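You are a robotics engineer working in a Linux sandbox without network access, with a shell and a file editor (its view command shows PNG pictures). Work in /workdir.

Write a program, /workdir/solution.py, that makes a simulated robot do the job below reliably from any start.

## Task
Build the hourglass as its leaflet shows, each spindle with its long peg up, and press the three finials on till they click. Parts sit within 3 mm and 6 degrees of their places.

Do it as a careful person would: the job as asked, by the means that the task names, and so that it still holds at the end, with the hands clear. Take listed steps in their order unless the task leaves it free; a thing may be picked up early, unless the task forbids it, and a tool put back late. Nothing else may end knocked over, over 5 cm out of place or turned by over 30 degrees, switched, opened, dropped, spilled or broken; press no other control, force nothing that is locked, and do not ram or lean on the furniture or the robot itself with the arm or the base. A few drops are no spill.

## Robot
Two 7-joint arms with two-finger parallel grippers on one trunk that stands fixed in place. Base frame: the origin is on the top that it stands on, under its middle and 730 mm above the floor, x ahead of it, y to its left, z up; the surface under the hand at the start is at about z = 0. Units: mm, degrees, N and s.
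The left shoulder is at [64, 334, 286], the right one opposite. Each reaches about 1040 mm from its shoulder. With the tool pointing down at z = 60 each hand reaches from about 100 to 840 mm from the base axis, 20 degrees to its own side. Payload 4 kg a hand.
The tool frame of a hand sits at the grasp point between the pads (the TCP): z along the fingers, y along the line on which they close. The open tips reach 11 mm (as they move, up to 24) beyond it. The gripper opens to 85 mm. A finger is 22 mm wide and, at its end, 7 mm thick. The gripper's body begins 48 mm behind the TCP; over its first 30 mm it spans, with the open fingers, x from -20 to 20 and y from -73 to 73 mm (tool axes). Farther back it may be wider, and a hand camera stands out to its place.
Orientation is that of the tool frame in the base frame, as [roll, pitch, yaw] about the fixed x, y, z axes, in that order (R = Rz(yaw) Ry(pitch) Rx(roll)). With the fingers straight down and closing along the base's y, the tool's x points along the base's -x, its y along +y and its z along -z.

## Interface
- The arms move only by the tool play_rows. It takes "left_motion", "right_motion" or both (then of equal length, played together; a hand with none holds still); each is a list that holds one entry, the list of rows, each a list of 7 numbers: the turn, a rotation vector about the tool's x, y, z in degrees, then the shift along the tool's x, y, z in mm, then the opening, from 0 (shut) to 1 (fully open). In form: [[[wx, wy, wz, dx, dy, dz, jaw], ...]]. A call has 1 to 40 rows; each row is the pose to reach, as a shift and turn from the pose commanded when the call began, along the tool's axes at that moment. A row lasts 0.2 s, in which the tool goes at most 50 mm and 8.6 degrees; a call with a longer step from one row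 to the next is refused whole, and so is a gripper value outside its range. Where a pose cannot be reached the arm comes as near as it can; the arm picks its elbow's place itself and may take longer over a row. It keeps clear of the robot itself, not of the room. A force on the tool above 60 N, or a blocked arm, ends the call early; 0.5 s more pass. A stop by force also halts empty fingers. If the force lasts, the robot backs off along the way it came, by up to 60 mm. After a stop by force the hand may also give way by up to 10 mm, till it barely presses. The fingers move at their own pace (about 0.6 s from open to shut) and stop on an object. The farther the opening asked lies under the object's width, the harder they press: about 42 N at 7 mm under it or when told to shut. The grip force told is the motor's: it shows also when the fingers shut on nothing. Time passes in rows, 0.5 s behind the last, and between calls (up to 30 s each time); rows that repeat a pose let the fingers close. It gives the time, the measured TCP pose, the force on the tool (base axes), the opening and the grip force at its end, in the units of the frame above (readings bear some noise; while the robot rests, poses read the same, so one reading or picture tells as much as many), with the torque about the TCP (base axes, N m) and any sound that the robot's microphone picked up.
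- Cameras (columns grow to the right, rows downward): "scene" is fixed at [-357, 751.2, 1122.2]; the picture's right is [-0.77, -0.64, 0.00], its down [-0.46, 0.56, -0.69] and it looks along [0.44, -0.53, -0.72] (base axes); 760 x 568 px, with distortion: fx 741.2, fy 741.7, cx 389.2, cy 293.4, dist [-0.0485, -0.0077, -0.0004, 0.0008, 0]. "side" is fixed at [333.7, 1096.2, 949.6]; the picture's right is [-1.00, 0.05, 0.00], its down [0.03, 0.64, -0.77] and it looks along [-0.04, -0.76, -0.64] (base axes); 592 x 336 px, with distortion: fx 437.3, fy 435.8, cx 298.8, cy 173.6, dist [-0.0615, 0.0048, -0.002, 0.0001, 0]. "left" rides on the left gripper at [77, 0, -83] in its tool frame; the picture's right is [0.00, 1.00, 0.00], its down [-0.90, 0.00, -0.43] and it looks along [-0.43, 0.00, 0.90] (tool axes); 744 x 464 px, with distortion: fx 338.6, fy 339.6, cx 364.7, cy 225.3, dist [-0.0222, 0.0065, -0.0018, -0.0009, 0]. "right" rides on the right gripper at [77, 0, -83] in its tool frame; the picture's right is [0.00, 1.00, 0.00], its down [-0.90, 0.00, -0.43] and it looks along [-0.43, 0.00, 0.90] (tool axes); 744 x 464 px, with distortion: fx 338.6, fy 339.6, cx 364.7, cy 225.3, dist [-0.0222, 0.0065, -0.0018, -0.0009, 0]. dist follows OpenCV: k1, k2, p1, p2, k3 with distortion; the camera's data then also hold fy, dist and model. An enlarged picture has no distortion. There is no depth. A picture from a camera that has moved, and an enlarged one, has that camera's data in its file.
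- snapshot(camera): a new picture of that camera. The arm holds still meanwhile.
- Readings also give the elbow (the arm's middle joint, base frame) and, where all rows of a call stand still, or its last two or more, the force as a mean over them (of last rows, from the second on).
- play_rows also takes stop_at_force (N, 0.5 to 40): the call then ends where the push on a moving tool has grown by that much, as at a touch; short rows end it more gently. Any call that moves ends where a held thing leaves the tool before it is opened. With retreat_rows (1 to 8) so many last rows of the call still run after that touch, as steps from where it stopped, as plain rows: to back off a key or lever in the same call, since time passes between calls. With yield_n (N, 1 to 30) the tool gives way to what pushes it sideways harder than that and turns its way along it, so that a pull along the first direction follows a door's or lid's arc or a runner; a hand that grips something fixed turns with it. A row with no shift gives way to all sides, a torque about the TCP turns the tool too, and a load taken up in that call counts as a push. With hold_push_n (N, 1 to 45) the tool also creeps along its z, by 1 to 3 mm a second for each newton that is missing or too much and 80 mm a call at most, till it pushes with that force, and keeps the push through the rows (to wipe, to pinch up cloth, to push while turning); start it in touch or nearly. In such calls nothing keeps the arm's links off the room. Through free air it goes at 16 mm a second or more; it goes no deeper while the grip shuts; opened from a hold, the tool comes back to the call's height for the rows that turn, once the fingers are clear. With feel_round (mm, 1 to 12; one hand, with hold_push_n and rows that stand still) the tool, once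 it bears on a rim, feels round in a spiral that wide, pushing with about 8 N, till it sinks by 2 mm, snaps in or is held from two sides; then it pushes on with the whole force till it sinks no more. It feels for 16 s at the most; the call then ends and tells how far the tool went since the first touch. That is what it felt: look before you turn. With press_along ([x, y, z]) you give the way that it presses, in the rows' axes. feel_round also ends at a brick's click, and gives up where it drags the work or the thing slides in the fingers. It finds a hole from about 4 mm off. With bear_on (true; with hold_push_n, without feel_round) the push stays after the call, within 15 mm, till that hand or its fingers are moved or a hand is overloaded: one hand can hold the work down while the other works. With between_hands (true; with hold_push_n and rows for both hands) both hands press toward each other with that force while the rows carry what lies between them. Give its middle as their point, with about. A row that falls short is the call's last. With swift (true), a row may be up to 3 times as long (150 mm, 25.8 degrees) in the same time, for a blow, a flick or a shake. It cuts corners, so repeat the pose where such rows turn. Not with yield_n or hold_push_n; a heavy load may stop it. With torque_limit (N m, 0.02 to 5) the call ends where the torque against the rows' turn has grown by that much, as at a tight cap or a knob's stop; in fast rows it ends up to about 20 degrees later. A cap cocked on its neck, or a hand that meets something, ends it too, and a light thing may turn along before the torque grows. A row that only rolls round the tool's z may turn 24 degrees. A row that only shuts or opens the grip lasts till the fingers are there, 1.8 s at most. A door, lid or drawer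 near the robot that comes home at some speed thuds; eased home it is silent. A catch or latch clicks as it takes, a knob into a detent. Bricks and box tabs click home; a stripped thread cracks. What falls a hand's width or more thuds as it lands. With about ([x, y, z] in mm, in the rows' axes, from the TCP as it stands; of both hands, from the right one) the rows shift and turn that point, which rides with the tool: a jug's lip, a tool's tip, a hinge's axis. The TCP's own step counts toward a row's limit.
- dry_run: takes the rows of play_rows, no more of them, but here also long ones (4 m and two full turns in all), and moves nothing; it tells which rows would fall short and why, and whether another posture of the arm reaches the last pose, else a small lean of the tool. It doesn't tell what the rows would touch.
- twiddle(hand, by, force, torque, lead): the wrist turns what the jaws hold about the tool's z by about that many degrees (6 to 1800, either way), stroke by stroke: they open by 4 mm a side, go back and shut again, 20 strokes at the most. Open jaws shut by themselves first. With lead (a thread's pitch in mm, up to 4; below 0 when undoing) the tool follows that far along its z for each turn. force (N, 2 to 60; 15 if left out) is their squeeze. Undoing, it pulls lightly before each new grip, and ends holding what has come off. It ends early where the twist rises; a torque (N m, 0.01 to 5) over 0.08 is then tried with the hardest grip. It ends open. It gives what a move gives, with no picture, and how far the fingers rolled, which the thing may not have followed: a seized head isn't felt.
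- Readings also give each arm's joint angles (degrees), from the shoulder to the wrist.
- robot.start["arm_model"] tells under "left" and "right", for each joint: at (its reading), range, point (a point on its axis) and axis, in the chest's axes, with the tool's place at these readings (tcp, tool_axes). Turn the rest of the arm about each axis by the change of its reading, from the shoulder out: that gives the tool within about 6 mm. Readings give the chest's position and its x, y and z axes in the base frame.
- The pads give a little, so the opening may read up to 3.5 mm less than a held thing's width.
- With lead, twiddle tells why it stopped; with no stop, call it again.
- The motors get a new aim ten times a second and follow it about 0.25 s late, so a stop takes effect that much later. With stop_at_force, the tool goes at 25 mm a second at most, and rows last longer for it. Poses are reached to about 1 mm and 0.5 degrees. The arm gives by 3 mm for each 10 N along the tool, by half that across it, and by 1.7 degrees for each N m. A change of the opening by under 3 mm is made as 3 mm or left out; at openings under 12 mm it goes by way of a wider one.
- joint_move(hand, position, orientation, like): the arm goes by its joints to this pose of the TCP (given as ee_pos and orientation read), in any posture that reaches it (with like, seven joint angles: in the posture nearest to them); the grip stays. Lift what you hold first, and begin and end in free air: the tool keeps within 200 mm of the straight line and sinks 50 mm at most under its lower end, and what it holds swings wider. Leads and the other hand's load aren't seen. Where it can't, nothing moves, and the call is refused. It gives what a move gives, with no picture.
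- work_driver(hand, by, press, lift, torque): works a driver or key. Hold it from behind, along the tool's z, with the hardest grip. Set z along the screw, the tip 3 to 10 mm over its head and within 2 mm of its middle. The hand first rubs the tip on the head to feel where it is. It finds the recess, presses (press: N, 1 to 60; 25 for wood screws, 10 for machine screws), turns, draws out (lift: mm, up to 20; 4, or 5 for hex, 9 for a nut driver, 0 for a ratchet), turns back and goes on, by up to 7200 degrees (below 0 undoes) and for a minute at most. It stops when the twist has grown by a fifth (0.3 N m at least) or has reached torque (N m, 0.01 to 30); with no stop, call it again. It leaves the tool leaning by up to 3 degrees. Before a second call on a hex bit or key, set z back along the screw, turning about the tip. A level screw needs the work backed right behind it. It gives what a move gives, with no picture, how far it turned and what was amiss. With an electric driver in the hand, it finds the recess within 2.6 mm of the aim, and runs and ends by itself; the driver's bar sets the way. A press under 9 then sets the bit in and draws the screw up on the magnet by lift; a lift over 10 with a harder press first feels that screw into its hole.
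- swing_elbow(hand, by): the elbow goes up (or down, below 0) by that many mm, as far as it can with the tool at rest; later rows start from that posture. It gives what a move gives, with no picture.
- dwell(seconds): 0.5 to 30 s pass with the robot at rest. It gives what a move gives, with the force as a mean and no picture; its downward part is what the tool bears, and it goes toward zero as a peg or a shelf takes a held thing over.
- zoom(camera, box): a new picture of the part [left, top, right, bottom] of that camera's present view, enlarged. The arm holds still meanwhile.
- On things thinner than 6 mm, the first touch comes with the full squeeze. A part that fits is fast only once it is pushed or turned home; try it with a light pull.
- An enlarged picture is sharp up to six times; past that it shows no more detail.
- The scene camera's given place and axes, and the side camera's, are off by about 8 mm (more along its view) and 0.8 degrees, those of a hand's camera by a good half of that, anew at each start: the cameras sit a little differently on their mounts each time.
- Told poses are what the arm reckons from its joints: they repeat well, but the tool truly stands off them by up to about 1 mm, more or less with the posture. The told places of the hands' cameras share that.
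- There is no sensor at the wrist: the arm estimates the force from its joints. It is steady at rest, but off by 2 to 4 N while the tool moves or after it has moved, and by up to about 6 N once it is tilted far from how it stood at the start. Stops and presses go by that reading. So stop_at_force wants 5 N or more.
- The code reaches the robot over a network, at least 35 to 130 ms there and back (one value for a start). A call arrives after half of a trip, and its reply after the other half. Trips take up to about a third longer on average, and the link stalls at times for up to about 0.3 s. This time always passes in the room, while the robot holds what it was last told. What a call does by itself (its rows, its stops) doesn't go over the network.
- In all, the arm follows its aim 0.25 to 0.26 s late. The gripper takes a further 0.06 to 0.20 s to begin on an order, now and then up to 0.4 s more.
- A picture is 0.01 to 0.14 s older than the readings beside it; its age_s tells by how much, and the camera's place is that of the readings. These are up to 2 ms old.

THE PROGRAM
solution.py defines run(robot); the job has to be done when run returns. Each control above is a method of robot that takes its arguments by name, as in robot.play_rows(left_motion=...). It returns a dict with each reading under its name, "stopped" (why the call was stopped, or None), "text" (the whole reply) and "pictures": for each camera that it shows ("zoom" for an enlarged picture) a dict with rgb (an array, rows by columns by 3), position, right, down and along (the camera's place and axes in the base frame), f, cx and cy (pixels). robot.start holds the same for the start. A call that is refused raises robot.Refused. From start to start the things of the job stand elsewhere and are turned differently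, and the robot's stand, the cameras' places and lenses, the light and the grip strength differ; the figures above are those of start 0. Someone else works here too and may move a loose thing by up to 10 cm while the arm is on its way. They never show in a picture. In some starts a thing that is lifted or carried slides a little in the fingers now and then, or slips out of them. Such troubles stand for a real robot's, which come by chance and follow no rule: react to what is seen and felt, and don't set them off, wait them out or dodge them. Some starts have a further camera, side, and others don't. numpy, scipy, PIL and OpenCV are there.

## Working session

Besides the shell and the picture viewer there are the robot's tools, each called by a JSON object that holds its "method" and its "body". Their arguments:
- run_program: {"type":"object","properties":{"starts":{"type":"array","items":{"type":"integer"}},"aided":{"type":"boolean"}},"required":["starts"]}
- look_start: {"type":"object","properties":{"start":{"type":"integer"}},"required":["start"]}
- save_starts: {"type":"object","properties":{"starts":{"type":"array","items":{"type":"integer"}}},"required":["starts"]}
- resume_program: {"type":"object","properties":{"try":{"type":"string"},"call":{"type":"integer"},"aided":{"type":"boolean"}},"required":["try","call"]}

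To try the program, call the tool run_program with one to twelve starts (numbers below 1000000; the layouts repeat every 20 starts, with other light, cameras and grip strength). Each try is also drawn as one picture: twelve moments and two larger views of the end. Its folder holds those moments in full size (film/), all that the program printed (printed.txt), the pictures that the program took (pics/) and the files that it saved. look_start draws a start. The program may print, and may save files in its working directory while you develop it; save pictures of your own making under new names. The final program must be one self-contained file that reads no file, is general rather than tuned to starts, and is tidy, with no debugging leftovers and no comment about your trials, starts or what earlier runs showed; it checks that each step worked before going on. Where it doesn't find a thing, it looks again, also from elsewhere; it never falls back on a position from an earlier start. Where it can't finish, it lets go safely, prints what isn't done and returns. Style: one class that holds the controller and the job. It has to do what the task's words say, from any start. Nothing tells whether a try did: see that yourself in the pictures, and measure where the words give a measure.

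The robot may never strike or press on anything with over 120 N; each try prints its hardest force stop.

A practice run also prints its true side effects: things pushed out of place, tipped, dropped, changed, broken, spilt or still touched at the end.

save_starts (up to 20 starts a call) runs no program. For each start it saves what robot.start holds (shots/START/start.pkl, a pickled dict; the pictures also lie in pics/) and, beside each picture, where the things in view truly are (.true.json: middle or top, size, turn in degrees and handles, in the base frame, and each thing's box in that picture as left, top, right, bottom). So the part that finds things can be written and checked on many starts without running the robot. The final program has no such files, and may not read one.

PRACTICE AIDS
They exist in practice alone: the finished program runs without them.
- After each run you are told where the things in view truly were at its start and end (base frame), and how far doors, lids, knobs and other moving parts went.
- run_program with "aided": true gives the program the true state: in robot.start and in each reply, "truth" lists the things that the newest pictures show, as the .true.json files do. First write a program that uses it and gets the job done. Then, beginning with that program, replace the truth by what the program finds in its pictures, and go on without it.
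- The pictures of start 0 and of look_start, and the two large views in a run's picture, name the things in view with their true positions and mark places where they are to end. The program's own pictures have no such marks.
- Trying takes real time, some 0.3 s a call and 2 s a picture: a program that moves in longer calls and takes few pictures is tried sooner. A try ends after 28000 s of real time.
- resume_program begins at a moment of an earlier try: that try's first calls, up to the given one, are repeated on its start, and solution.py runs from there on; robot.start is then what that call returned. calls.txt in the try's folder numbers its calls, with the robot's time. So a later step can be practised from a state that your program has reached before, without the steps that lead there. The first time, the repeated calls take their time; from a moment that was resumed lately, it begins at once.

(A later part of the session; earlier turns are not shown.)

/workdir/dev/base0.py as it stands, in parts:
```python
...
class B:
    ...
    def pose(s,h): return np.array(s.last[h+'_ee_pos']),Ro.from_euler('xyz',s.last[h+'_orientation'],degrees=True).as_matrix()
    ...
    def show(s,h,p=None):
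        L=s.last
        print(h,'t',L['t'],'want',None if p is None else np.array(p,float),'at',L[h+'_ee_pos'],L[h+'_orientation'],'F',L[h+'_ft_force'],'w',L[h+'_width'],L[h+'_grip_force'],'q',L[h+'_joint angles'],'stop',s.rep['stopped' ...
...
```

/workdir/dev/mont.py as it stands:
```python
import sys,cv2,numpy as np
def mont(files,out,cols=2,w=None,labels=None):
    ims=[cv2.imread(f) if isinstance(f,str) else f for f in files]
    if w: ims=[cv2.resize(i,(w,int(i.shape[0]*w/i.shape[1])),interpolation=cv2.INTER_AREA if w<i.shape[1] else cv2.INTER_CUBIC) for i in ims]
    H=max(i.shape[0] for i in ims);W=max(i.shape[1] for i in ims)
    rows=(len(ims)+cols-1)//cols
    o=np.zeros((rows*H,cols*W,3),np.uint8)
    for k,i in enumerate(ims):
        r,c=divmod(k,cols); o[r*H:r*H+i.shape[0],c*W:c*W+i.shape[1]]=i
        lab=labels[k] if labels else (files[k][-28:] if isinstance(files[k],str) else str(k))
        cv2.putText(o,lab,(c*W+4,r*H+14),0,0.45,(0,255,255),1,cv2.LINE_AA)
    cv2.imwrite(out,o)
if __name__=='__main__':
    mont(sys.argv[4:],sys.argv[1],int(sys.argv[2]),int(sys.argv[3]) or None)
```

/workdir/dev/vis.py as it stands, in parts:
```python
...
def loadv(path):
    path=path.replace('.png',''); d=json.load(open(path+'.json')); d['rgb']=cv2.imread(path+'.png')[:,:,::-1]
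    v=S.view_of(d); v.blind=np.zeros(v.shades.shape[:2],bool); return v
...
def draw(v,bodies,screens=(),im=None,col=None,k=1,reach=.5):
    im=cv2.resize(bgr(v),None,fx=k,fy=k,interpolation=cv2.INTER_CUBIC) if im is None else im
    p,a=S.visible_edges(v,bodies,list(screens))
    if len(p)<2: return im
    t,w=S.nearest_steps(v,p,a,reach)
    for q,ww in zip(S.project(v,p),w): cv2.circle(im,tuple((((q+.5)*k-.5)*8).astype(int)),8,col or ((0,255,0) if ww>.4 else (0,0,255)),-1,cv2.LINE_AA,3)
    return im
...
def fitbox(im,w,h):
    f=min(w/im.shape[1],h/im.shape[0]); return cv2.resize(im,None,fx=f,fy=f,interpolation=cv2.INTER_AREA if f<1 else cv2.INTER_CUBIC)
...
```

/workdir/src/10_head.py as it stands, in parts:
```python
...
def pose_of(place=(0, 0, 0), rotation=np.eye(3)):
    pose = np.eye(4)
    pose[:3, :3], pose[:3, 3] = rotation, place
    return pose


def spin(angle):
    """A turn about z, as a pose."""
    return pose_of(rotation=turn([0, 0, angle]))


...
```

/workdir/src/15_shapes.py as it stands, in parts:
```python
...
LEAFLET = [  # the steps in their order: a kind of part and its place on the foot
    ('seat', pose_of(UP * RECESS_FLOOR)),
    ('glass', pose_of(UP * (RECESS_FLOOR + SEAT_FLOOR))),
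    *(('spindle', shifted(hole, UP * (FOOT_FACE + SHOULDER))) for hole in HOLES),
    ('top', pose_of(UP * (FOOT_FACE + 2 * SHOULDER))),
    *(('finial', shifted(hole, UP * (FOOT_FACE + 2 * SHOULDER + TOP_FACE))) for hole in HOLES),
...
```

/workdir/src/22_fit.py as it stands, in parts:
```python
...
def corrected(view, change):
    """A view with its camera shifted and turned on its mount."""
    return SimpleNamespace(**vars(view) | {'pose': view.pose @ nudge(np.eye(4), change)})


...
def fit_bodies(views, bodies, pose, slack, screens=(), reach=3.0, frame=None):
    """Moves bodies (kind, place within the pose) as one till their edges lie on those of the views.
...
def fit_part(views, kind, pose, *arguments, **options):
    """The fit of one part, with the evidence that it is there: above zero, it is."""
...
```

View /workdir/runs/034_start115/film.png

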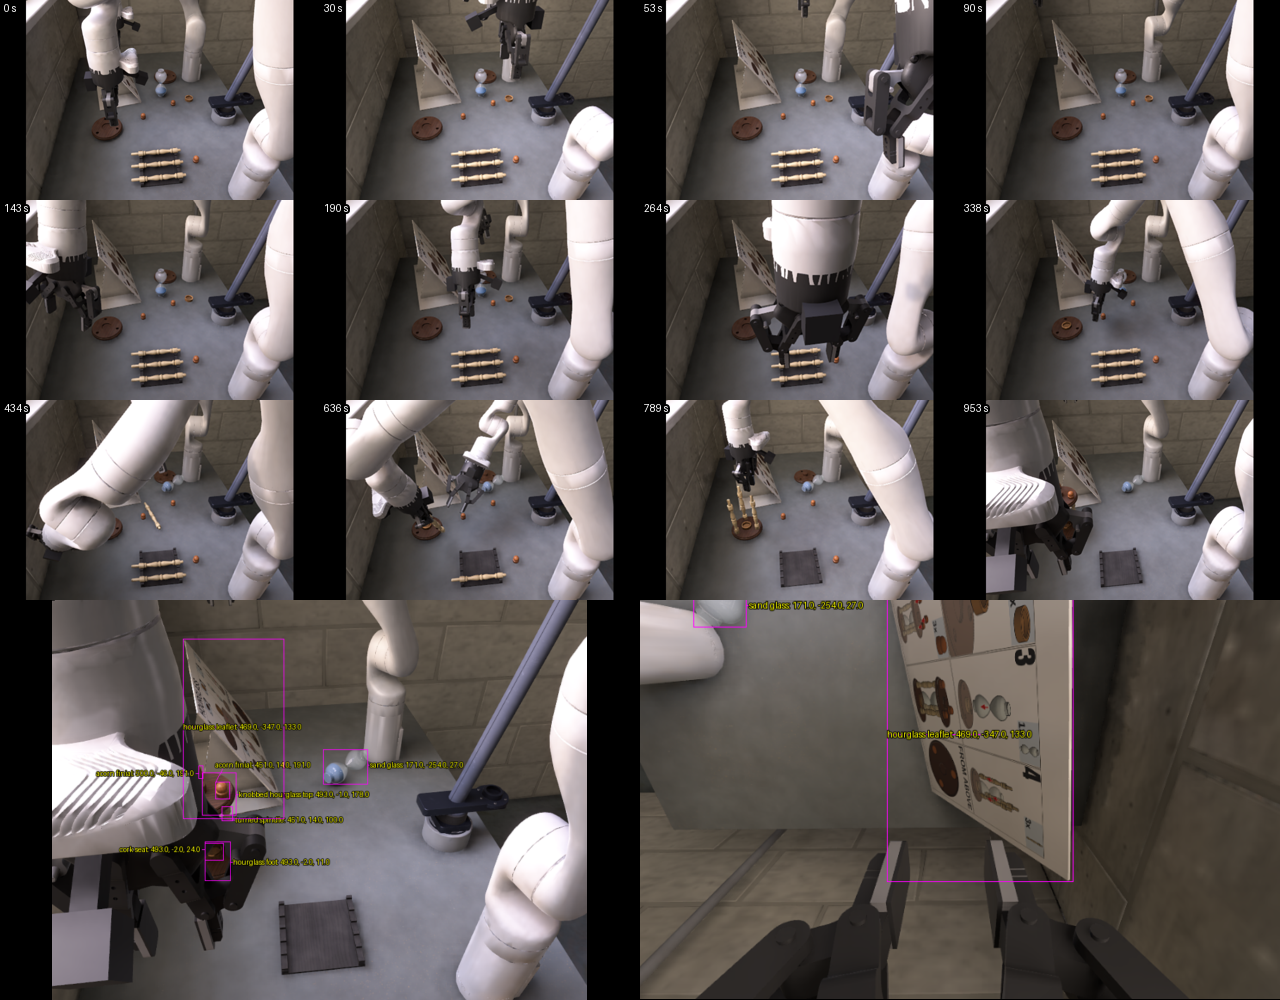

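```bash
cd /workdir; cat > /tmp/q3.py <<'EOF'
import sys; sys.path[:0]=['.','dev']
from vis import *
vs=[loadv(f'runs/034_start115/pics/{n}_right.png') for n in (236,238,240)]
foot=S.pose_of([493,-2,0])@S.spin(69+90); place=S.LEAFLET[1][1]
for v in vs: v.fingers=[]; v.slack=S.CAMERA_SLACK
f=S.fit_bodies(vs,[('foot',np.eye(4)),('seat',S.LEAFLET[0][1])],foot,(.1,.1,.1,.1,.1,3),reach=8); print(f.share,f.count,f.correction)
vs=[S.corrected(v,f.correction) for v in vs]
for v in vs: v.slack=S.CAMERA_SLACK/1000
g=S.fit_part(vs,'glass',f.pose@place,(.5,.5,3,2,2,1e-3),[('foot',f.pose),('seat',f.pose@S.LEAFLET[0][1])],2); print(g.share,g.count)
ims=[fitbox(draw(v,[('glass',g.pose)]),744,464) for v in vs[:2]]; cv2.imwrite('v/show.png',np.hstack(ims))
EOF
python /tmp/q3.py; grep -h -B3 -A0 "PLACED glass" runs/02[1-5]_*/log.txt | grep PLACED | awk '{print $3,$5,$7}' | sort | uniq -c | sort -k2,2 -k3,3n | awk '{printf "%s %s n%s; ",$2,$3,$4}'
```

```text
0.45939348390937323 2497 [-3.22  3.53 -3.06  0.75  0.66  0.27]
0.3195145856364277 1637
False 0.00 n0; True 0.45 n530; True 0.48 n533; True 0.49 n618; True 0.49 n621; True 0.51 n613; True 0.52 n531; True 0.52 n532; True 0.53 n532; True 0.55 n531; True 0.55 n532; True 0.55 n533; True 0.55 n534; True 0.56 n532; True 0.57 n619; True 0.58 n532; True 0.59 n532; True 0.60 n621; True 0.62 n501; True 0.62 n532; True 0.62 n608; True 0.62 n621; True 0.63 n607; True 0.64 n618; True 0.64 n619; True 0.65 n620; True 0.66 n621; True 0.67 n622; True 0.68 n618; True 0.68 n622; True 0.68 n634; True 0.69 n619; True 0.76 n619; 
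```

View /workdir/v/show.png

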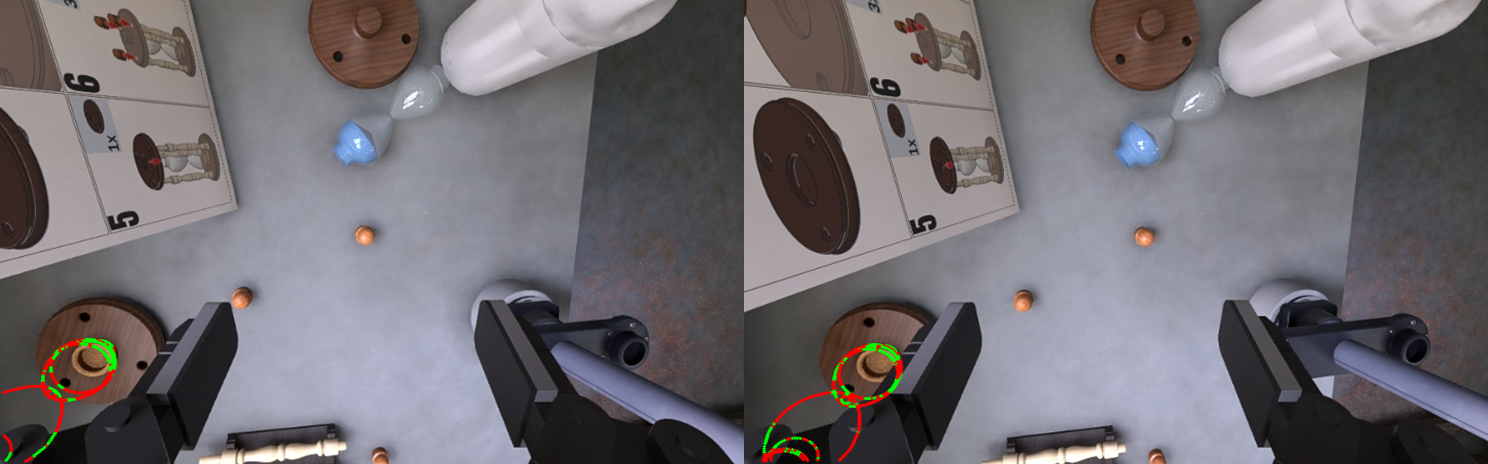

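```bash
cd /workdir; cat dev/resume.py; for k in seat spindle top finial; do echo -n "$k: "; grep -h "PLACED $k" runs/0[12]*/log.txt | awk '{print $3,$5}' | sort -k1,1 -k2,2n | uniq -c | awk '{printf "%s%s×%s ",substr($2,1,1),$3,$1}'; echo; done; ls shots | head -30 | tr '\n' ' '
```

```text
class Resumed:
    def __init__(s,robot,start): s.robot=robot; s.start=start
    def __getattr__(s,k): return getattr(s.robot,k)
def resumed(robot,r,n):
    """The controller as it stood after call n of a logged run."""
    s=int(r.split('start')[1]); r='/workdir/runs/'+r
    B=Dev(Resumed(robot,pickle.load(open(f'/workdir/shots/{s}/start.pkl','rb')))); B.state.update(robot.start)
    d=pickle.load(open(r+'/moves.pkl','rb')); every=pickle.load(open(r+'/meta.pkl','rb')); meta=[m for m in every if m['n']<=n]
    B.walls,B.sills,B.cloud=d['walls'],d['sills'],d['cloud']; B.farthest=B.walls.copy(); B.clutter=cKDTree(d['clutter'])
    for h in HANDS:
        m=[m for m in every if m['hand']==h][-1]; D=np.linalg.inv(m['tool']@B.mount[h])@m['pose']
        B.correction[h]=np.r_[D[:3,3],Rotation.from_matrix(D[:3,:3]).as_rotvec(degrees=True)]; B.jaw[h]=min(B.width(h),85); print(h,B.correction[h])
    first=next(m for m in meta if m['tag'] not in('','calibrate','park'))
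    for k,p,b in first['parts']:
        if k=='spindle': B.note(k,p)
    B.parts=[]; cr=list(B.cradle)
    for k,p,b in meta[-1]['parts']: B.note(k,p).built=b
    B.cradle=cr; foot=B.foot()
    for p in B.parts:
        if p.built and p is not foot: p.place=min((pl for k,pl in LEAFLET if k==p.kind),key=lambda pl:np.linalg.norm((foot.pose@pl-p.pose)[:3,3])); p.clicked=True
    B.survey=lambda:None
    return B
seat: F0.00×7 F0.35×1 F0.38×1 F0.40×2 F0.41×1 F0.43×1 F0.46×1 F0.48×1 F0.65×1 T0.61×1 T0.72×1 T0.75×4 T0.76×3 T0.77×6 T0.78×9 T0.79×3 T0.80×8 T0.81×4 T0.82×8 T0.83×9 T0.84×8 T0.85×9 T0.86×13 T0.87×3 T0.88×2 T0.89×2 T0.90×1 
spindle: F0.00×421 F0.06×1 F0.09×1 F0.11×6 F0.12×3 F0.13×3 F0.14×2 F0.15×14 F0.16×7 F0.17×21 F0.18×18 F0.19×23 F0.20×15 F0.21×20 F0.22×25 F0.23×18 F0.24×27 F0.25×27 F0.26×20 F0.27×12 F0.28×14 F0.29×21 F0.30×9 F0.31×10 F0.32×8 F0.33×9 F0.34×4 F0.35×2 F0.36×1 F0.38×1 F0.45×1 F0.49×1 T0.47×1 T0.51×1 T0.52×1 T0.56×1 T0.57×1 T0.58×1 T0.59×1 T0.60×3 T0.61×2 T0.62×2 T0.63×7 T0.64×10 T0.65×4 T0.66×12 T0.67×10 T0.68×13 T0.69×14 T0.70×18 T0.71×21 T0.72×25 T0.73×28 T0.74×19 T0.75×27 T0.76×22 T0.77×18 T0.78×15 T0.79×11 T0.80×6 T0.81×5 T0.82×3 
top: F0.00×6 F0.14×1 F0.19×1 F0.20×1 F0.21×1 F0.22×2 F0.23×1 F0.24×1 F0.25×1 F0.26×2 F0.28×1 F0.34×1 T0.69×1 T0.70×4 T0.71×5 T0.72×4 T0.73×6 T0.74×4 T0.75×10 T0.76×10 T0.77×8 T0.78×12 T0.79×9 T0.80×2 T0.81×3 T0.82×1 T0.83×1 
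finial: F0.00×19 F0.19×1 F0.20×1 F0.22×3 F0.24×1 F0.26×1 F0.27×1 F0.29×1 F0.30×1 F0.32×1 F0.35×1 F0.80×1 T0.59×1 T0.73×1 T0.76×1 T0.77×2 T0.78×2 T0.79×2 T0.80×3 T0.81×4 T0.82×6 T0.83×7 T0.84×6 T0.85×10 T0.86×6 T0.87×4 T0.88×6 T0.89×4 T0.90×1 T0.92×1 
0 1 10 11 12 13 14 15 16 17 18 19 2 3 4 46 5 53 6 7 8 9 
```

{"method": "save_starts", "body": {"starts": [115]}}

```text
shots/115: start.pkl, pics/000_scene.true.json, pics/000_right.true.json, pics/000_left.true.json, pics/000_side.true.json
```

```bash
cd /workdir; wc -l src/*.py; cat src/40_look.py
```

```text
   324 src/10_head.py
   122 src/15_shapes.py
   197 src/20_vision.py
   144 src/22_fit.py
   338 src/30_motion.py
   381 src/40_look.py
   351 src/50_job.py
    10 src/90_run.py
  1867 total

    # ------------------------------------------------------------------------------------- looking

    def view(self, hand, bodies=None, margin=12):
        """A new view from a hand's camera; given bodies (kind, pose), an enlarged one of them."""
        if bodies:
            wide, eye = self.robot.start['pictures'][hand], self.tool(hand) @ self.mount[hand]
            size = np.array(np.shape(wide['rgb'])[1::-1])
            points = np.concatenate([carry_over(pose, rings_of(kind)) for kind, pose in bodies])
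            pixels = np.clip(project(SimpleNamespace(pose=eye, lens=lens_of(wide)), points), 0, size)
            spare = margin * wide['f'] / np.linalg.norm(points.mean(0) - eye[:3, 3])
            half = size / 2 * np.clip(((np.ptp(pixels, axis=0) + 2 * spare) / size).max(), 0.2, 0.99)
            middle = np.clip((pixels.min(0) + pixels.max(0)) / 2, half, size - half)
            box = np.r_[middle - half, middle + half].astype(int).tolist()
            view = view_of(self.call('zoom', camera=hand, box=box)['pictures']['zoom'])
        else:
            view = view_of(self.call('snapshot', camera=hand)['pictures'][hand])
        view.hand, view.pose, view.slack = hand, self.tool(hand) @ self.mount[hand], CAMERA_SLACK
        view.fingers = [finger for either in HANDS for finger in finger_blocks(self.tool(either), self.width(either))]
        view.balls = [np.concatenate(column) for column in zip(*map(self.arm_now, HANDS))]
        view.blind = covered_by(view, *view.balls)
        return self.calibrated(view)

    def calibrated(self, view):
        if view.hand in self.correction:
            view = corrected(view, self.correction[view.hand])
            view.slack = CAMERA_SLACK / 1000
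        return view

    def in_sight(self, eyes, target):
        """Whether nothing stands between each eye and the target."""
        ways = target + (eyes - target)[:, None] * np.linspace(0.15, 0.9, 30)[:, None]
        clear = np.ones(len(ways), bool)
        for solid in self.solids()[1:]:
            clear &= distance_to_solid(ways, solid).min(1) > 5
        return clear & (self.clutter.query(ways, distance_upper_bound=20)[0].min(1) > 12 if self.clutter else True)

    def watch(self, target, distances, hands, steps=((0, 0, 0),), rolls=range(0, 360, 60), aside=0, earlier=()):
        """Brings a camera to look down at a target, away from earlier eyes, with room for steps in its own axes."""
        ways = [turn([0, 0, angle]) @ turn([0, lean, 0]) @ UP for lean in (10, 25, 42) for angle in range(0, 360, 45)]
        eyes = np.array([target + way * distance for way in ways for distance in distances])
        costs = np.array([angle_between(way, UP) / 2 for way in ways for _ in distances])
        costs += 100 * ~self.in_sight(eyes, target)
        costs += sum(60 * (np.linalg.norm(eyes - eye, axis=1) < 200) for eye in earlier)
        cameras = [pose_of(eye, axes_from(target - eye, [1, 0, 0]) @ turn([0, 0, roll]) @ turn([-10, aside, 0]))
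                   for eye in eyes for roll in rolls]
        plans = [self.plan(hand, [[camera @ pose_of(step) @ np.linalg.inv(self.mount[hand]) for step in steps]
                                  for camera in cameras], JAW_SPAN, costs=np.repeat(costs, len(rolls)), least=10)
                 for hand in hands if not self.load[hand]]
        for plan in sorted(filter(None, plans), key=lambda plan: plan.cost + 40 * self.in_the_way(plan)):
            with contextlib.suppress(RuntimeError):
                self.travel(plan)
                self.slide(plan.hand, opening=JAW_SPAN)
                return plan
        return None

    def scan(self, target, distances, hands=HANDS, earlier=()):
        """Three views of a target from places close together, or none if no camera gets there."""
        plan = self.watch(target, distances, hands, ((45, 0, 0), (0, 0, 0), (0, 45, 0)), earlier=earlier)
        if not plan:
            return []
        views = [self.view(plan.hand)]
        for pose in plan.poses[1:]:
            self.slide(plan.hand, pose, wait=1)
            views.append(self.view(plan.hand))
        return views

    def recognise(self, views, wanted, slack, near=None, wary=True):
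        """The fits of wanted parts to the views, the best first.

        slack: how far they may be off a rest, up and in tilt. wary: passes over what clutter should hide.
        """
        fits, tried = [], []
        for overlap, kind, pose in sightings(views[0], wanted):
            centre = centre_of(kind, pose)
            if near is not None and np.linalg.norm(centre - near) > 140:
                continue
            if wary and self.behind_clutter(views[0], kind, centre):
                continue
            rivals = [rival for rival in tried if np.linalg.norm(centre_of(*rival[:2]) - centre) < 30]
            outdone = len(rivals) > 7 or any(overlap < earlier - 0.15 for _, _, earlier in rivals)
            if outdone or any(other == kind and abs(place[2, 3] - pose[2, 3]) < 1
                              and angle_between(place[:3, 2], pose[:3, 2]) < 25 for other, place, _ in rivals):
                continue
            tried.append((kind, pose, overlap))
            if kind in DISCS:
                pose = turned_to_holes(views[0], kind, pose)
            fits.append(fit_part(views, kind, pose, (4, 4, *slack, slack[1], 5), self.screens(centre)))
        return sorted((fit for fit in fits if fit.evidence > 0), key=lambda fit: -fit.evidence)

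    def screens(self, centre):
        """The built parts that may hide what stands at a place."""
        bodies = [(part.kind, part.pose) for part in self.built()]
        return bodies if len(bodies) > 1 and np.linalg.norm(self.foot().pose[:3, 3] - centre) < 300 else []

    def behind_clutter(self, view, kind, centre):
        """Whether clutter covers a place, so that the part that seems to stand there is a picture on a leaflet."""
        ways = np.linspace([centre, centre], [view.pose[:3, 3], centre + 300 * UP], 60).reshape(-1, 3)
        ways = ways[ways[:, 2] > 2 * centre[2] + BULK[kind][0][0] + 12]
        return bool(self.clutter) and self.clutter.query(ways)[0].min(initial=99) < 9

    # ---------------------------------------------------------------------- finding room and parts

    def fence_in(self):
        """Draws the hands back. Till more is seen, the arms keep to the room that they take up, high over the table."""
        self.ground = 280
        for hand in HANDS:
            tool = self.tool(hand)
            self.slide(hand, shifted(tool, np.r_[-60 * unit(tool[:2, 3]), 20]), opening=JAW_SPAN)
            self.rise(hand, max(self.ground + 50 - tool[2, 3], 0))
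        shoulders = np.array([arm.shoulder for arm in self.arms.values()]), [130, 130]
        centres, radii = (np.concatenate(column) for column in zip(shoulders, *map(self.arm_now, HANDS)))
        reach = centres[:, :2] @ HEADINGS.T + radii[:, None] + 25
        self.walls, self.sills = reach.max(0), reach[centres[:, 2] - radii < SILL_HIGH].max(0)

    def map_room(self, views):
        """Adds what a scan shows to the cloud of things round about. No wall stands nearer than what two scans show."""
        points = 10 * np.unique(np.round(stereo_points(views[1], views[::2]) / 10), axis=0)
        centres, radii = views[1].balls
        keep = (points[:, 2] > -20) & ((np.linalg.norm(points[:, None] - centres, axis=2) - radii).min(1) > 30)
        for solid in self.trunk():
            keep &= distance_to_solid(points, solid) > 50
        self.cloud = np.unique(np.r_[self.cloud, points[keep]], axis=0)
        ranges = np.linalg.norm(points[:, :2] - views[1].pose[:2, 3], axis=1)
        indoors = keep & (points[:, 2] < SILL_LOW) & (ranges < 800)
        if len(spots := np.unique(points[indoors, :2], axis=0)) > 20:
            reach, self.farthest = np.sort([np.sort(spots @ HEADINGS.T, axis=0)[-20] - 15, self.farthest], axis=0)
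            self.walls, self.sills = np.maximum(self.walls, reach), np.maximum(self.sills, reach - SILL_DEPTH)
        self.sort_cloud()

    def review(self, target):
        """Looks afresh at the clutter round a place."""
        if views := self.scan(target, (330, 400, 470)):
            near = np.linalg.norm((self.cloud - target)[:, :2], axis=1) < 150
            self.cloud = self.cloud[~(near & np.all([shows(view, self.cloud) for view in views], 0))]
            self.map_room(views)

    def sort_cloud(self):
        """What stands tall in the cloud, other than the parts, is clutter to keep clear of."""
        for part in self.parts:
            for bulk in BULK[part.kind]:
                blur = np.where(self.cloud[:, 2] < 90, 65, 32)
                self.cloud = self.cloud[distance_to_solid(self.cloud, cylinder('', part.pose, *bulk)) > blur]
        tall = self.cloud[self.cloud[:, 2] > 40]
        if len(tall) > 20:
            self.clutter = cKDTree(tall[cKDTree(tall).query_ball_point(tall, 30, return_length=True) > 12])

    def unexplored(self, scans):
        """A spot next to clutter that no scan has shown, if there is one."""
        spots = self.clutter.data if self.clutter else np.zeros((0, 3))
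        spots = spots[self.distance_to_walls(spots) > 40]
        spots = np.concatenate([spots + step for step in 80 * np.r_[np.eye(3), -np.eye(3)[:2]]])
        spots = spots[(spots[:, 2] < 330) & (np.linalg.norm(spots, axis=1) < 950)]
        for views in scans:
            spots = spots[~np.all([shows(view, spots) for view in views], 0)]
        if len(spots) <= 60:
            return None
        return spots[cKDTree(spots).query_ball_point(spots, 150, return_length=True).argmax()]

    def stations(self, scans):
        """Places to scan, with the hands to do it: below each hand, round the table, then what is left to see."""
        for hand in HANDS:
            yield self.tool(hand)[:3, 3] * [1, 1, 0] + [80, 0, 0], [hand]
        for station in STATIONS:
            yield station, HANDS
        for _ in range(4):
            if (spot := self.unexplored(scans)) is not None:
                yield spot, HANDS

    def take_stock(self, scans):
        """Lists the parts afresh, as they lie before the work begins."""
        self.parts, self.rails, self.last_seen = [], [], {}
        usual = {kind: rests[:1] for kind, rests in RESTS.items()}
        fits = [fit for views in scans for fit in self.recognise(list(map(self.calibrated, views)), usual, (0.5, 0.1))]
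        for fit in sorted(fits, key=lambda fit: -fit.evidence):
            if fit.kind in self.missing() and not any(overlapping(fit, part) for part in self.parts):
                self.note(fit.kind, at_rest(fit.kind, fit.pose))
        self.sort_cloud()

    def survey(self):
        """Looks over the whole table from high up, calibrates the cameras, and reads the parts' places anew."""
        self.fence_in()
        scans = []
        for target, hands in self.stations(scans):
            if views := self.scan(target, (480, 580, 680), hands):
                scans.append(views)
                self.map_room(views)
        self.ground = 0
        self.take_stock(scans)
        for hand in HANDS:
            self.calibrate(hand)
        self.take_stock(scans)

    def views_round(self, hand, part):
        """Enlarged views of a part, each with the camera turned another way, and the pose that each suggests."""
        for roll, distance, aside in ((0, 170, 15), (90, 280, -20), (180, 170, -15), (270, 280, 20)):
            if self.watch(centre_of(part.kind, part.pose), (distance, distance + 50), [hand],
                          rolls=(roll - 20, roll, roll + 20), aside=aside):
                self.measure_part(hand, part)
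                yield self.view(hand, [(part.kind, part.pose)], 25), part.pose

    def calibrate(self, hand):
        """Finds how a camera sits on its mount, from views of one part all round."""
        home, fits = [330, self.arms[hand].shoulder[1] / 2, 0], []
        dislike = {'foot': 0, 'top': 0, 'spindle': 150, 'seat': 300, 'finial': 400, 'glass': 600}
        for part in sorted(self.parts, key=lambda part: np.linalg.norm(part.pose[:3, 3] - home) + dislike[part.kind]):
            with contextlib.suppress(RuntimeError):
                if len(looks := list(self.views_round(hand, part))) > 2:
                    views, poses = zip(*looks)
                    fits += [fit_camera(views, kind, poses) for kind in (DISCS if part.kind in DISCS else [part.kind])]
            if any(fit.share > 0.68 for fit in fits) or len(fits) > 5:
                break
        if not any(fit.share > 0.55 for fit in fits):
            raise RuntimeError(f'the {hand} camera cannot be calibrated')
        self.correction[hand] = max(fits, key=lambda fit: fit.share).correction

    def lookouts(self, near):
        """Scans of a place from two sides, then round about it, then over the whole table."""
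        for hand in HANDS:
            self.park(hand)
        near, eyes = near * [1, 1, 0], []
        around = [near + 200 * turn([0, 0, angle])[:, 0] for angle in (0, 180, 60, 240, 120, 300)]
        for number, target in enumerate([near, near, *around, near] + list(STATIONS)):
            if views := self.scan(target, (330, 400, 470) if number < 9 else (450, 550), earlier=eyes):
                eyes.append(views[0].pose[:3, 3])
                yield views

    def could_lie(self, fit):
        """Whether a loose part could lie as fitted: on the table, the cradle or what is built, and not in a part."""
        floor, centre = carry_over(fit.pose, rings_of(fit.kind))[:, 2].min(), centre_of(fit.kind, fit.pose)
        bearers = [part.pose for part in self.built()] + [pose for _, pose, _ in self.rails if floor < 36]
        borne = any(np.linalg.norm(centre[:2] - pose[:2, 3]) < 80 for pose in bearers)
        return -6 < floor and (floor < 16 or borne) and not any(overlapping(fit, part) for part in self.parts)

    def finds(self, views, kind, near=None):
        """The fits of a loose part of this kind, however it may lie."""
        floors = (0, FOOT_FACE) + PERCHES.get(kind, ())
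        rests = [(floor + height, tilt) for floor in floors for height, tilt in RESTS[kind]]
        first = without(views[0], [part for part in self.parts if SHADES[part.kind] == SHADES[kind]])
        fits = self.recognise([first, *views[1:]], {kind: rests}, (2, 6), near, wary=False)
        if kind == 'spindle':
            fits += [fit_streak(views, streak) for streak in streaks_in(views[0])
                     if near is None or np.linalg.norm(streak[:3, 3] - near) < 140]
        return sorted((fit for fit in fits if fit.evidence > 0 and self.could_lie(fit)), key=lambda fit: -fit.evidence)

    def examine(self, find, scan):
        """Looks at a find from further sides, if a camera gets there. Gives the fits to all views, with their merit."""
        views, kind, centre = scan[::2], find.kind, centre_of(find.kind, find.pose)
        for _ in range(2):
            if plan := self.watch(centre, (240, 310, 380), HANDS, earlier=[view.pose[:3, 3] for view in views[1:]]):
                views.append(self.view(plan.hand))
        if len(views) < 3:
            return
        guesses = [find] + [guess for view in views[2:] for guess in self.finds([view], kind, centre)[:5]]
        for guess, resting in itertools.product(guesses, (True, False)):
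            pose = at_rest(kind, guess.pose, 3) if resting else guess.pose
            slack = (5, 5, 0.3, 0.1, 0.1, 5) if resting else (5, 5, 5, 10, 10, 5)
            for reach in (5 if resting else 9, 3):
                pose = (fit := fit_part(views, kind, pose, slack, self.screens(centre), reach)).pose
            crowded = self.clutter and self.clutter.query(centre_of(kind, pose))[0] < BULK[kind][0][0] + 5
            fit.merit = fit.share + 0.04 * resting - 0.1 * bool(crowded)
            if self.could_lie(fit):
                yield fit

    def search(self, kind, place):
        """Finds a missing part, content with less the longer that takes. It may also have fallen into its place."""
        fits, examined = [], []
        for number, views in enumerate(self.lookouts(self.last_seen.pop(kind, np.array([330.0, 0, 0])))):
            if self.foot() and self.in_place(views, kind, place):
                self.note(kind, self.foot().pose @ place).place = place
                return
            enough = np.interp(number, [1, 9], [GOOD_SHARE[kind] - 0.04, LEAST_SHARE[kind] + 0.04])
            for find in self.finds(views, kind) + self.finds(views[::-1], kind):
                repeats = sum(overlapping(find, earlier) for earlier in examined)
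                if repeats <= number // 4 and all(fit.merit < enough for fit in fits):
                    examined.append(find)
                    fits += self.examine(find, views)
            if found := sorted((fit for fit in fits if fit.merit >= enough), key=lambda fit: -fit.merit):
                for fit in found:
                    if kind in self.missing() and self.could_lie(fit):
                        self.note(kind, at_rest(kind, fit.pose)).stray = True
                return self.sort_cloud()
        self.vain_searches += 1
        raise RuntimeError(f'a {kind} is nowhere to be seen')

    def find_assembly(self):
        """Finds the foot, with all that is built on it, after it has been moved."""
        disc = max((part for part in self.built() if part.kind in DISCS), key=lambda part: part.place[2, 3])
        bodies = [(part.kind, part.place) for part in self.built()]
        for views in self.lookouts(disc.pose[:3, 3]):
            poses = [fit.pose @ spin(angle) @ np.linalg.inv(disc.place) for angle in (0, 120, 240)
                     for fit in self.recognise(views, {disc.kind: [(disc.place[2, 3], 0)]}, (0.5, 0.1))]
            fits = [fit_bodies(views, bodies, pose, (2, 2, 0.5, 0.1, 0.1, 2)) for pose in poses]
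            if fits and (fit := max(fits, key=lambda fit: fit.share)).share > 0.55:
                return self.move_assembly(at_rest('foot', fit.pose))
        self.vain_searches += 1
        raise RuntimeError('the foot is nowhere to be seen')

    # ------------------------------------------------------------------------- measuring close by

    def measure_part(self, hand, part):
        """Measures a loose part below a hand. One that isn't there is struck off."""
        views, centre = [self.view(hand)], centre_of(part.kind, part.pose)
        rest = part.pose[2, 3], angle_between(part.pose[:3, 2], UP)
        fits = self.recognise(views, {part.kind: [rest]}, (0.3, 0.3), centre)
        fits.append(fit_part(views, part.kind, part.pose, (3, 3, 0.3, 0.3, 0.3, 3), self.screens(centre)))
        fits = [fit for fit in fits if fit.share > 0.8 * LEAST_SHARE[part.kind]
                and not any(overlapping(fit, other) for other in self.parts if other is not part)]
        if not fits:
            self.strike_off(part)
            raise RuntimeError(f'the {part.kind} is not where it was')
        fit = max(fits, key=lambda fit: fit.share - np.linalg.norm(centre_of(part.kind, fit.pose) - centre) / 1000)
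        if not fit.end and fit.pose[:3, 2] @ part.pose[:3, 2] < 0:
            fit.pose = fit.pose @ SEAT_TURNED_OVER
        part.pose = aligned(part.kind, at_rest(part.kind, fit.pose), part.pose)

    def measure_load(self, hand):
        """Measures how a part sits between the fingers: it may have slid or swung."""
        load = self.load[hand]
        views = [self.view(hand, [(load.kind, self.tool(hand) @ load.pose)], 15)]
        tool = self.tool(hand)
        pads = tool @ pose_of([0, 0, tip_reach(GRIP[load.kind][0]) - GRIP[load.kind][2]])
        leans = (0, 6, -6) if load.kind == 'glass' else (0,)
        slack = (1.5, 0.6, 2.5, 0.5 + max(leans) / 2, 3, 1 if load.kind == 'top' else 1e-3)

        def best_of(poses, reaches):
            fits = (fit_part(views, load.kind, pose, slack, reach=reach, frame=pads)
                    for pose, reach in itertools.product(poses, reaches))
            return max(fits, key=lambda fit: fit.evidence)

        def slid(sags, swings):
            return [shifted(nudge(pads, [0, 0, 0, lean, swing, 0]) @ tool @ load.pose, -UP * sag)
                    for sag, swing, lean in itertools.product(sags, swings, leans)]

        fit = best_of(slid([0], (0, 5, -5)), (1.2, 3))
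        if fit.share < GOOD_SHARE[load.kind]:
            other = best_of(slid((0, -5, 5, 10, 18), (0, 10, -10, 20, -20, 32, -32, 45, -45)), [3])
            fit = other if other.share > fit.share + 0.03 else fit
        if load.kind == 'top':
            for angles in (range(-18, 19, 3), (0, 1, -1)):
                fit = best_of([fit.pose @ spin(angle) for angle in angles], [2])
        if fit.evidence > 0:
            load.pose = np.linalg.inv(tool) @ fit.pose

    def measure_hosts(self, views, kind, pose=None):
        """Measures the parts that take one of this kind, which may hide them from a pose. Tells whether they show."""
        kinds, known = {*HOSTS[kind], 'spindle'} - {'glass'}, at_rest('foot', self.foot().pose)
        hosts = [(part.kind, part.place) for part in self.built() if part.kind in kinds]
        screens = [(part.kind, part.pose) for part in self.built() if part.kind not in kinds]
        screens += [] if pose is None else [(kind, pose)]

        def fit_from(start, reach=3):
            return fit_bodies(views, hosts, start, (3, 3, 0.5, 0.1, 0.1, 3), screens, reach)

        fit = fit_from(known)
        if fit.count and fit.share < 0.55:
            steps = [np.zeros(3)] + [5.5 * turn([0, 0, heading])[:, 0] for heading in range(0, 360, 60)]
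            nudged = (fit_from(shifted(known, step) @ spin(angle), 4) for step in steps for angle in (0, 6, -6))
            other = fit_from(max(nudged, key=lambda fit: fit.share).pose)
            fit = other if other.share > max(fit.share + 0.06, 0.55) else fit
        if fit.share > 0.42:
            self.move_assembly(fit.pose)
        return fit.share > 0.42

    def measure_assembly(self, hand, kind):
        """Measures the assembly from above the place of a part. If it doesn't show, it is looked for from elsewhere."""
        load = self.load[hand]
        views = [self.view(hand, [(part.kind, part.pose) for part in self.built() if part.kind in HOSTS[kind]])]
        if not self.measure_hosts(views, kind, load and self.tool(hand) @ load.pose) and not self.foot_confirmed:
            self.find_assembly()
            self.foot_confirmed = True
            raise RuntimeError('the foot had to be looked for')
        self.foot_confirmed = False

    def in_place(self, views, kind, place):
        """Whether the views show a part of this kind in its place."""
        self.measure_hosts(views, kind, self.foot().pose @ place)
        pose, others = self.foot().pose @ place, [(part.kind, part.pose) for part in self.built()]
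        fit = fit_part(views, kind, pose, (0.5, 0.5, 3, 2, 2, 1 if kind == 'top' else 1e-3), others, 2)
        off = (centre_of(kind, fit.pose) - centre_of(kind, pose)) / [3, 3, np.clip(DEPTH[kind] / 2, 3, 4.5)]
        return fit.share > PLACED_SHARE[kind] and np.linalg.norm(off) < 1 and angle_between(fit.pose[:3, 2], UP) < 5
```

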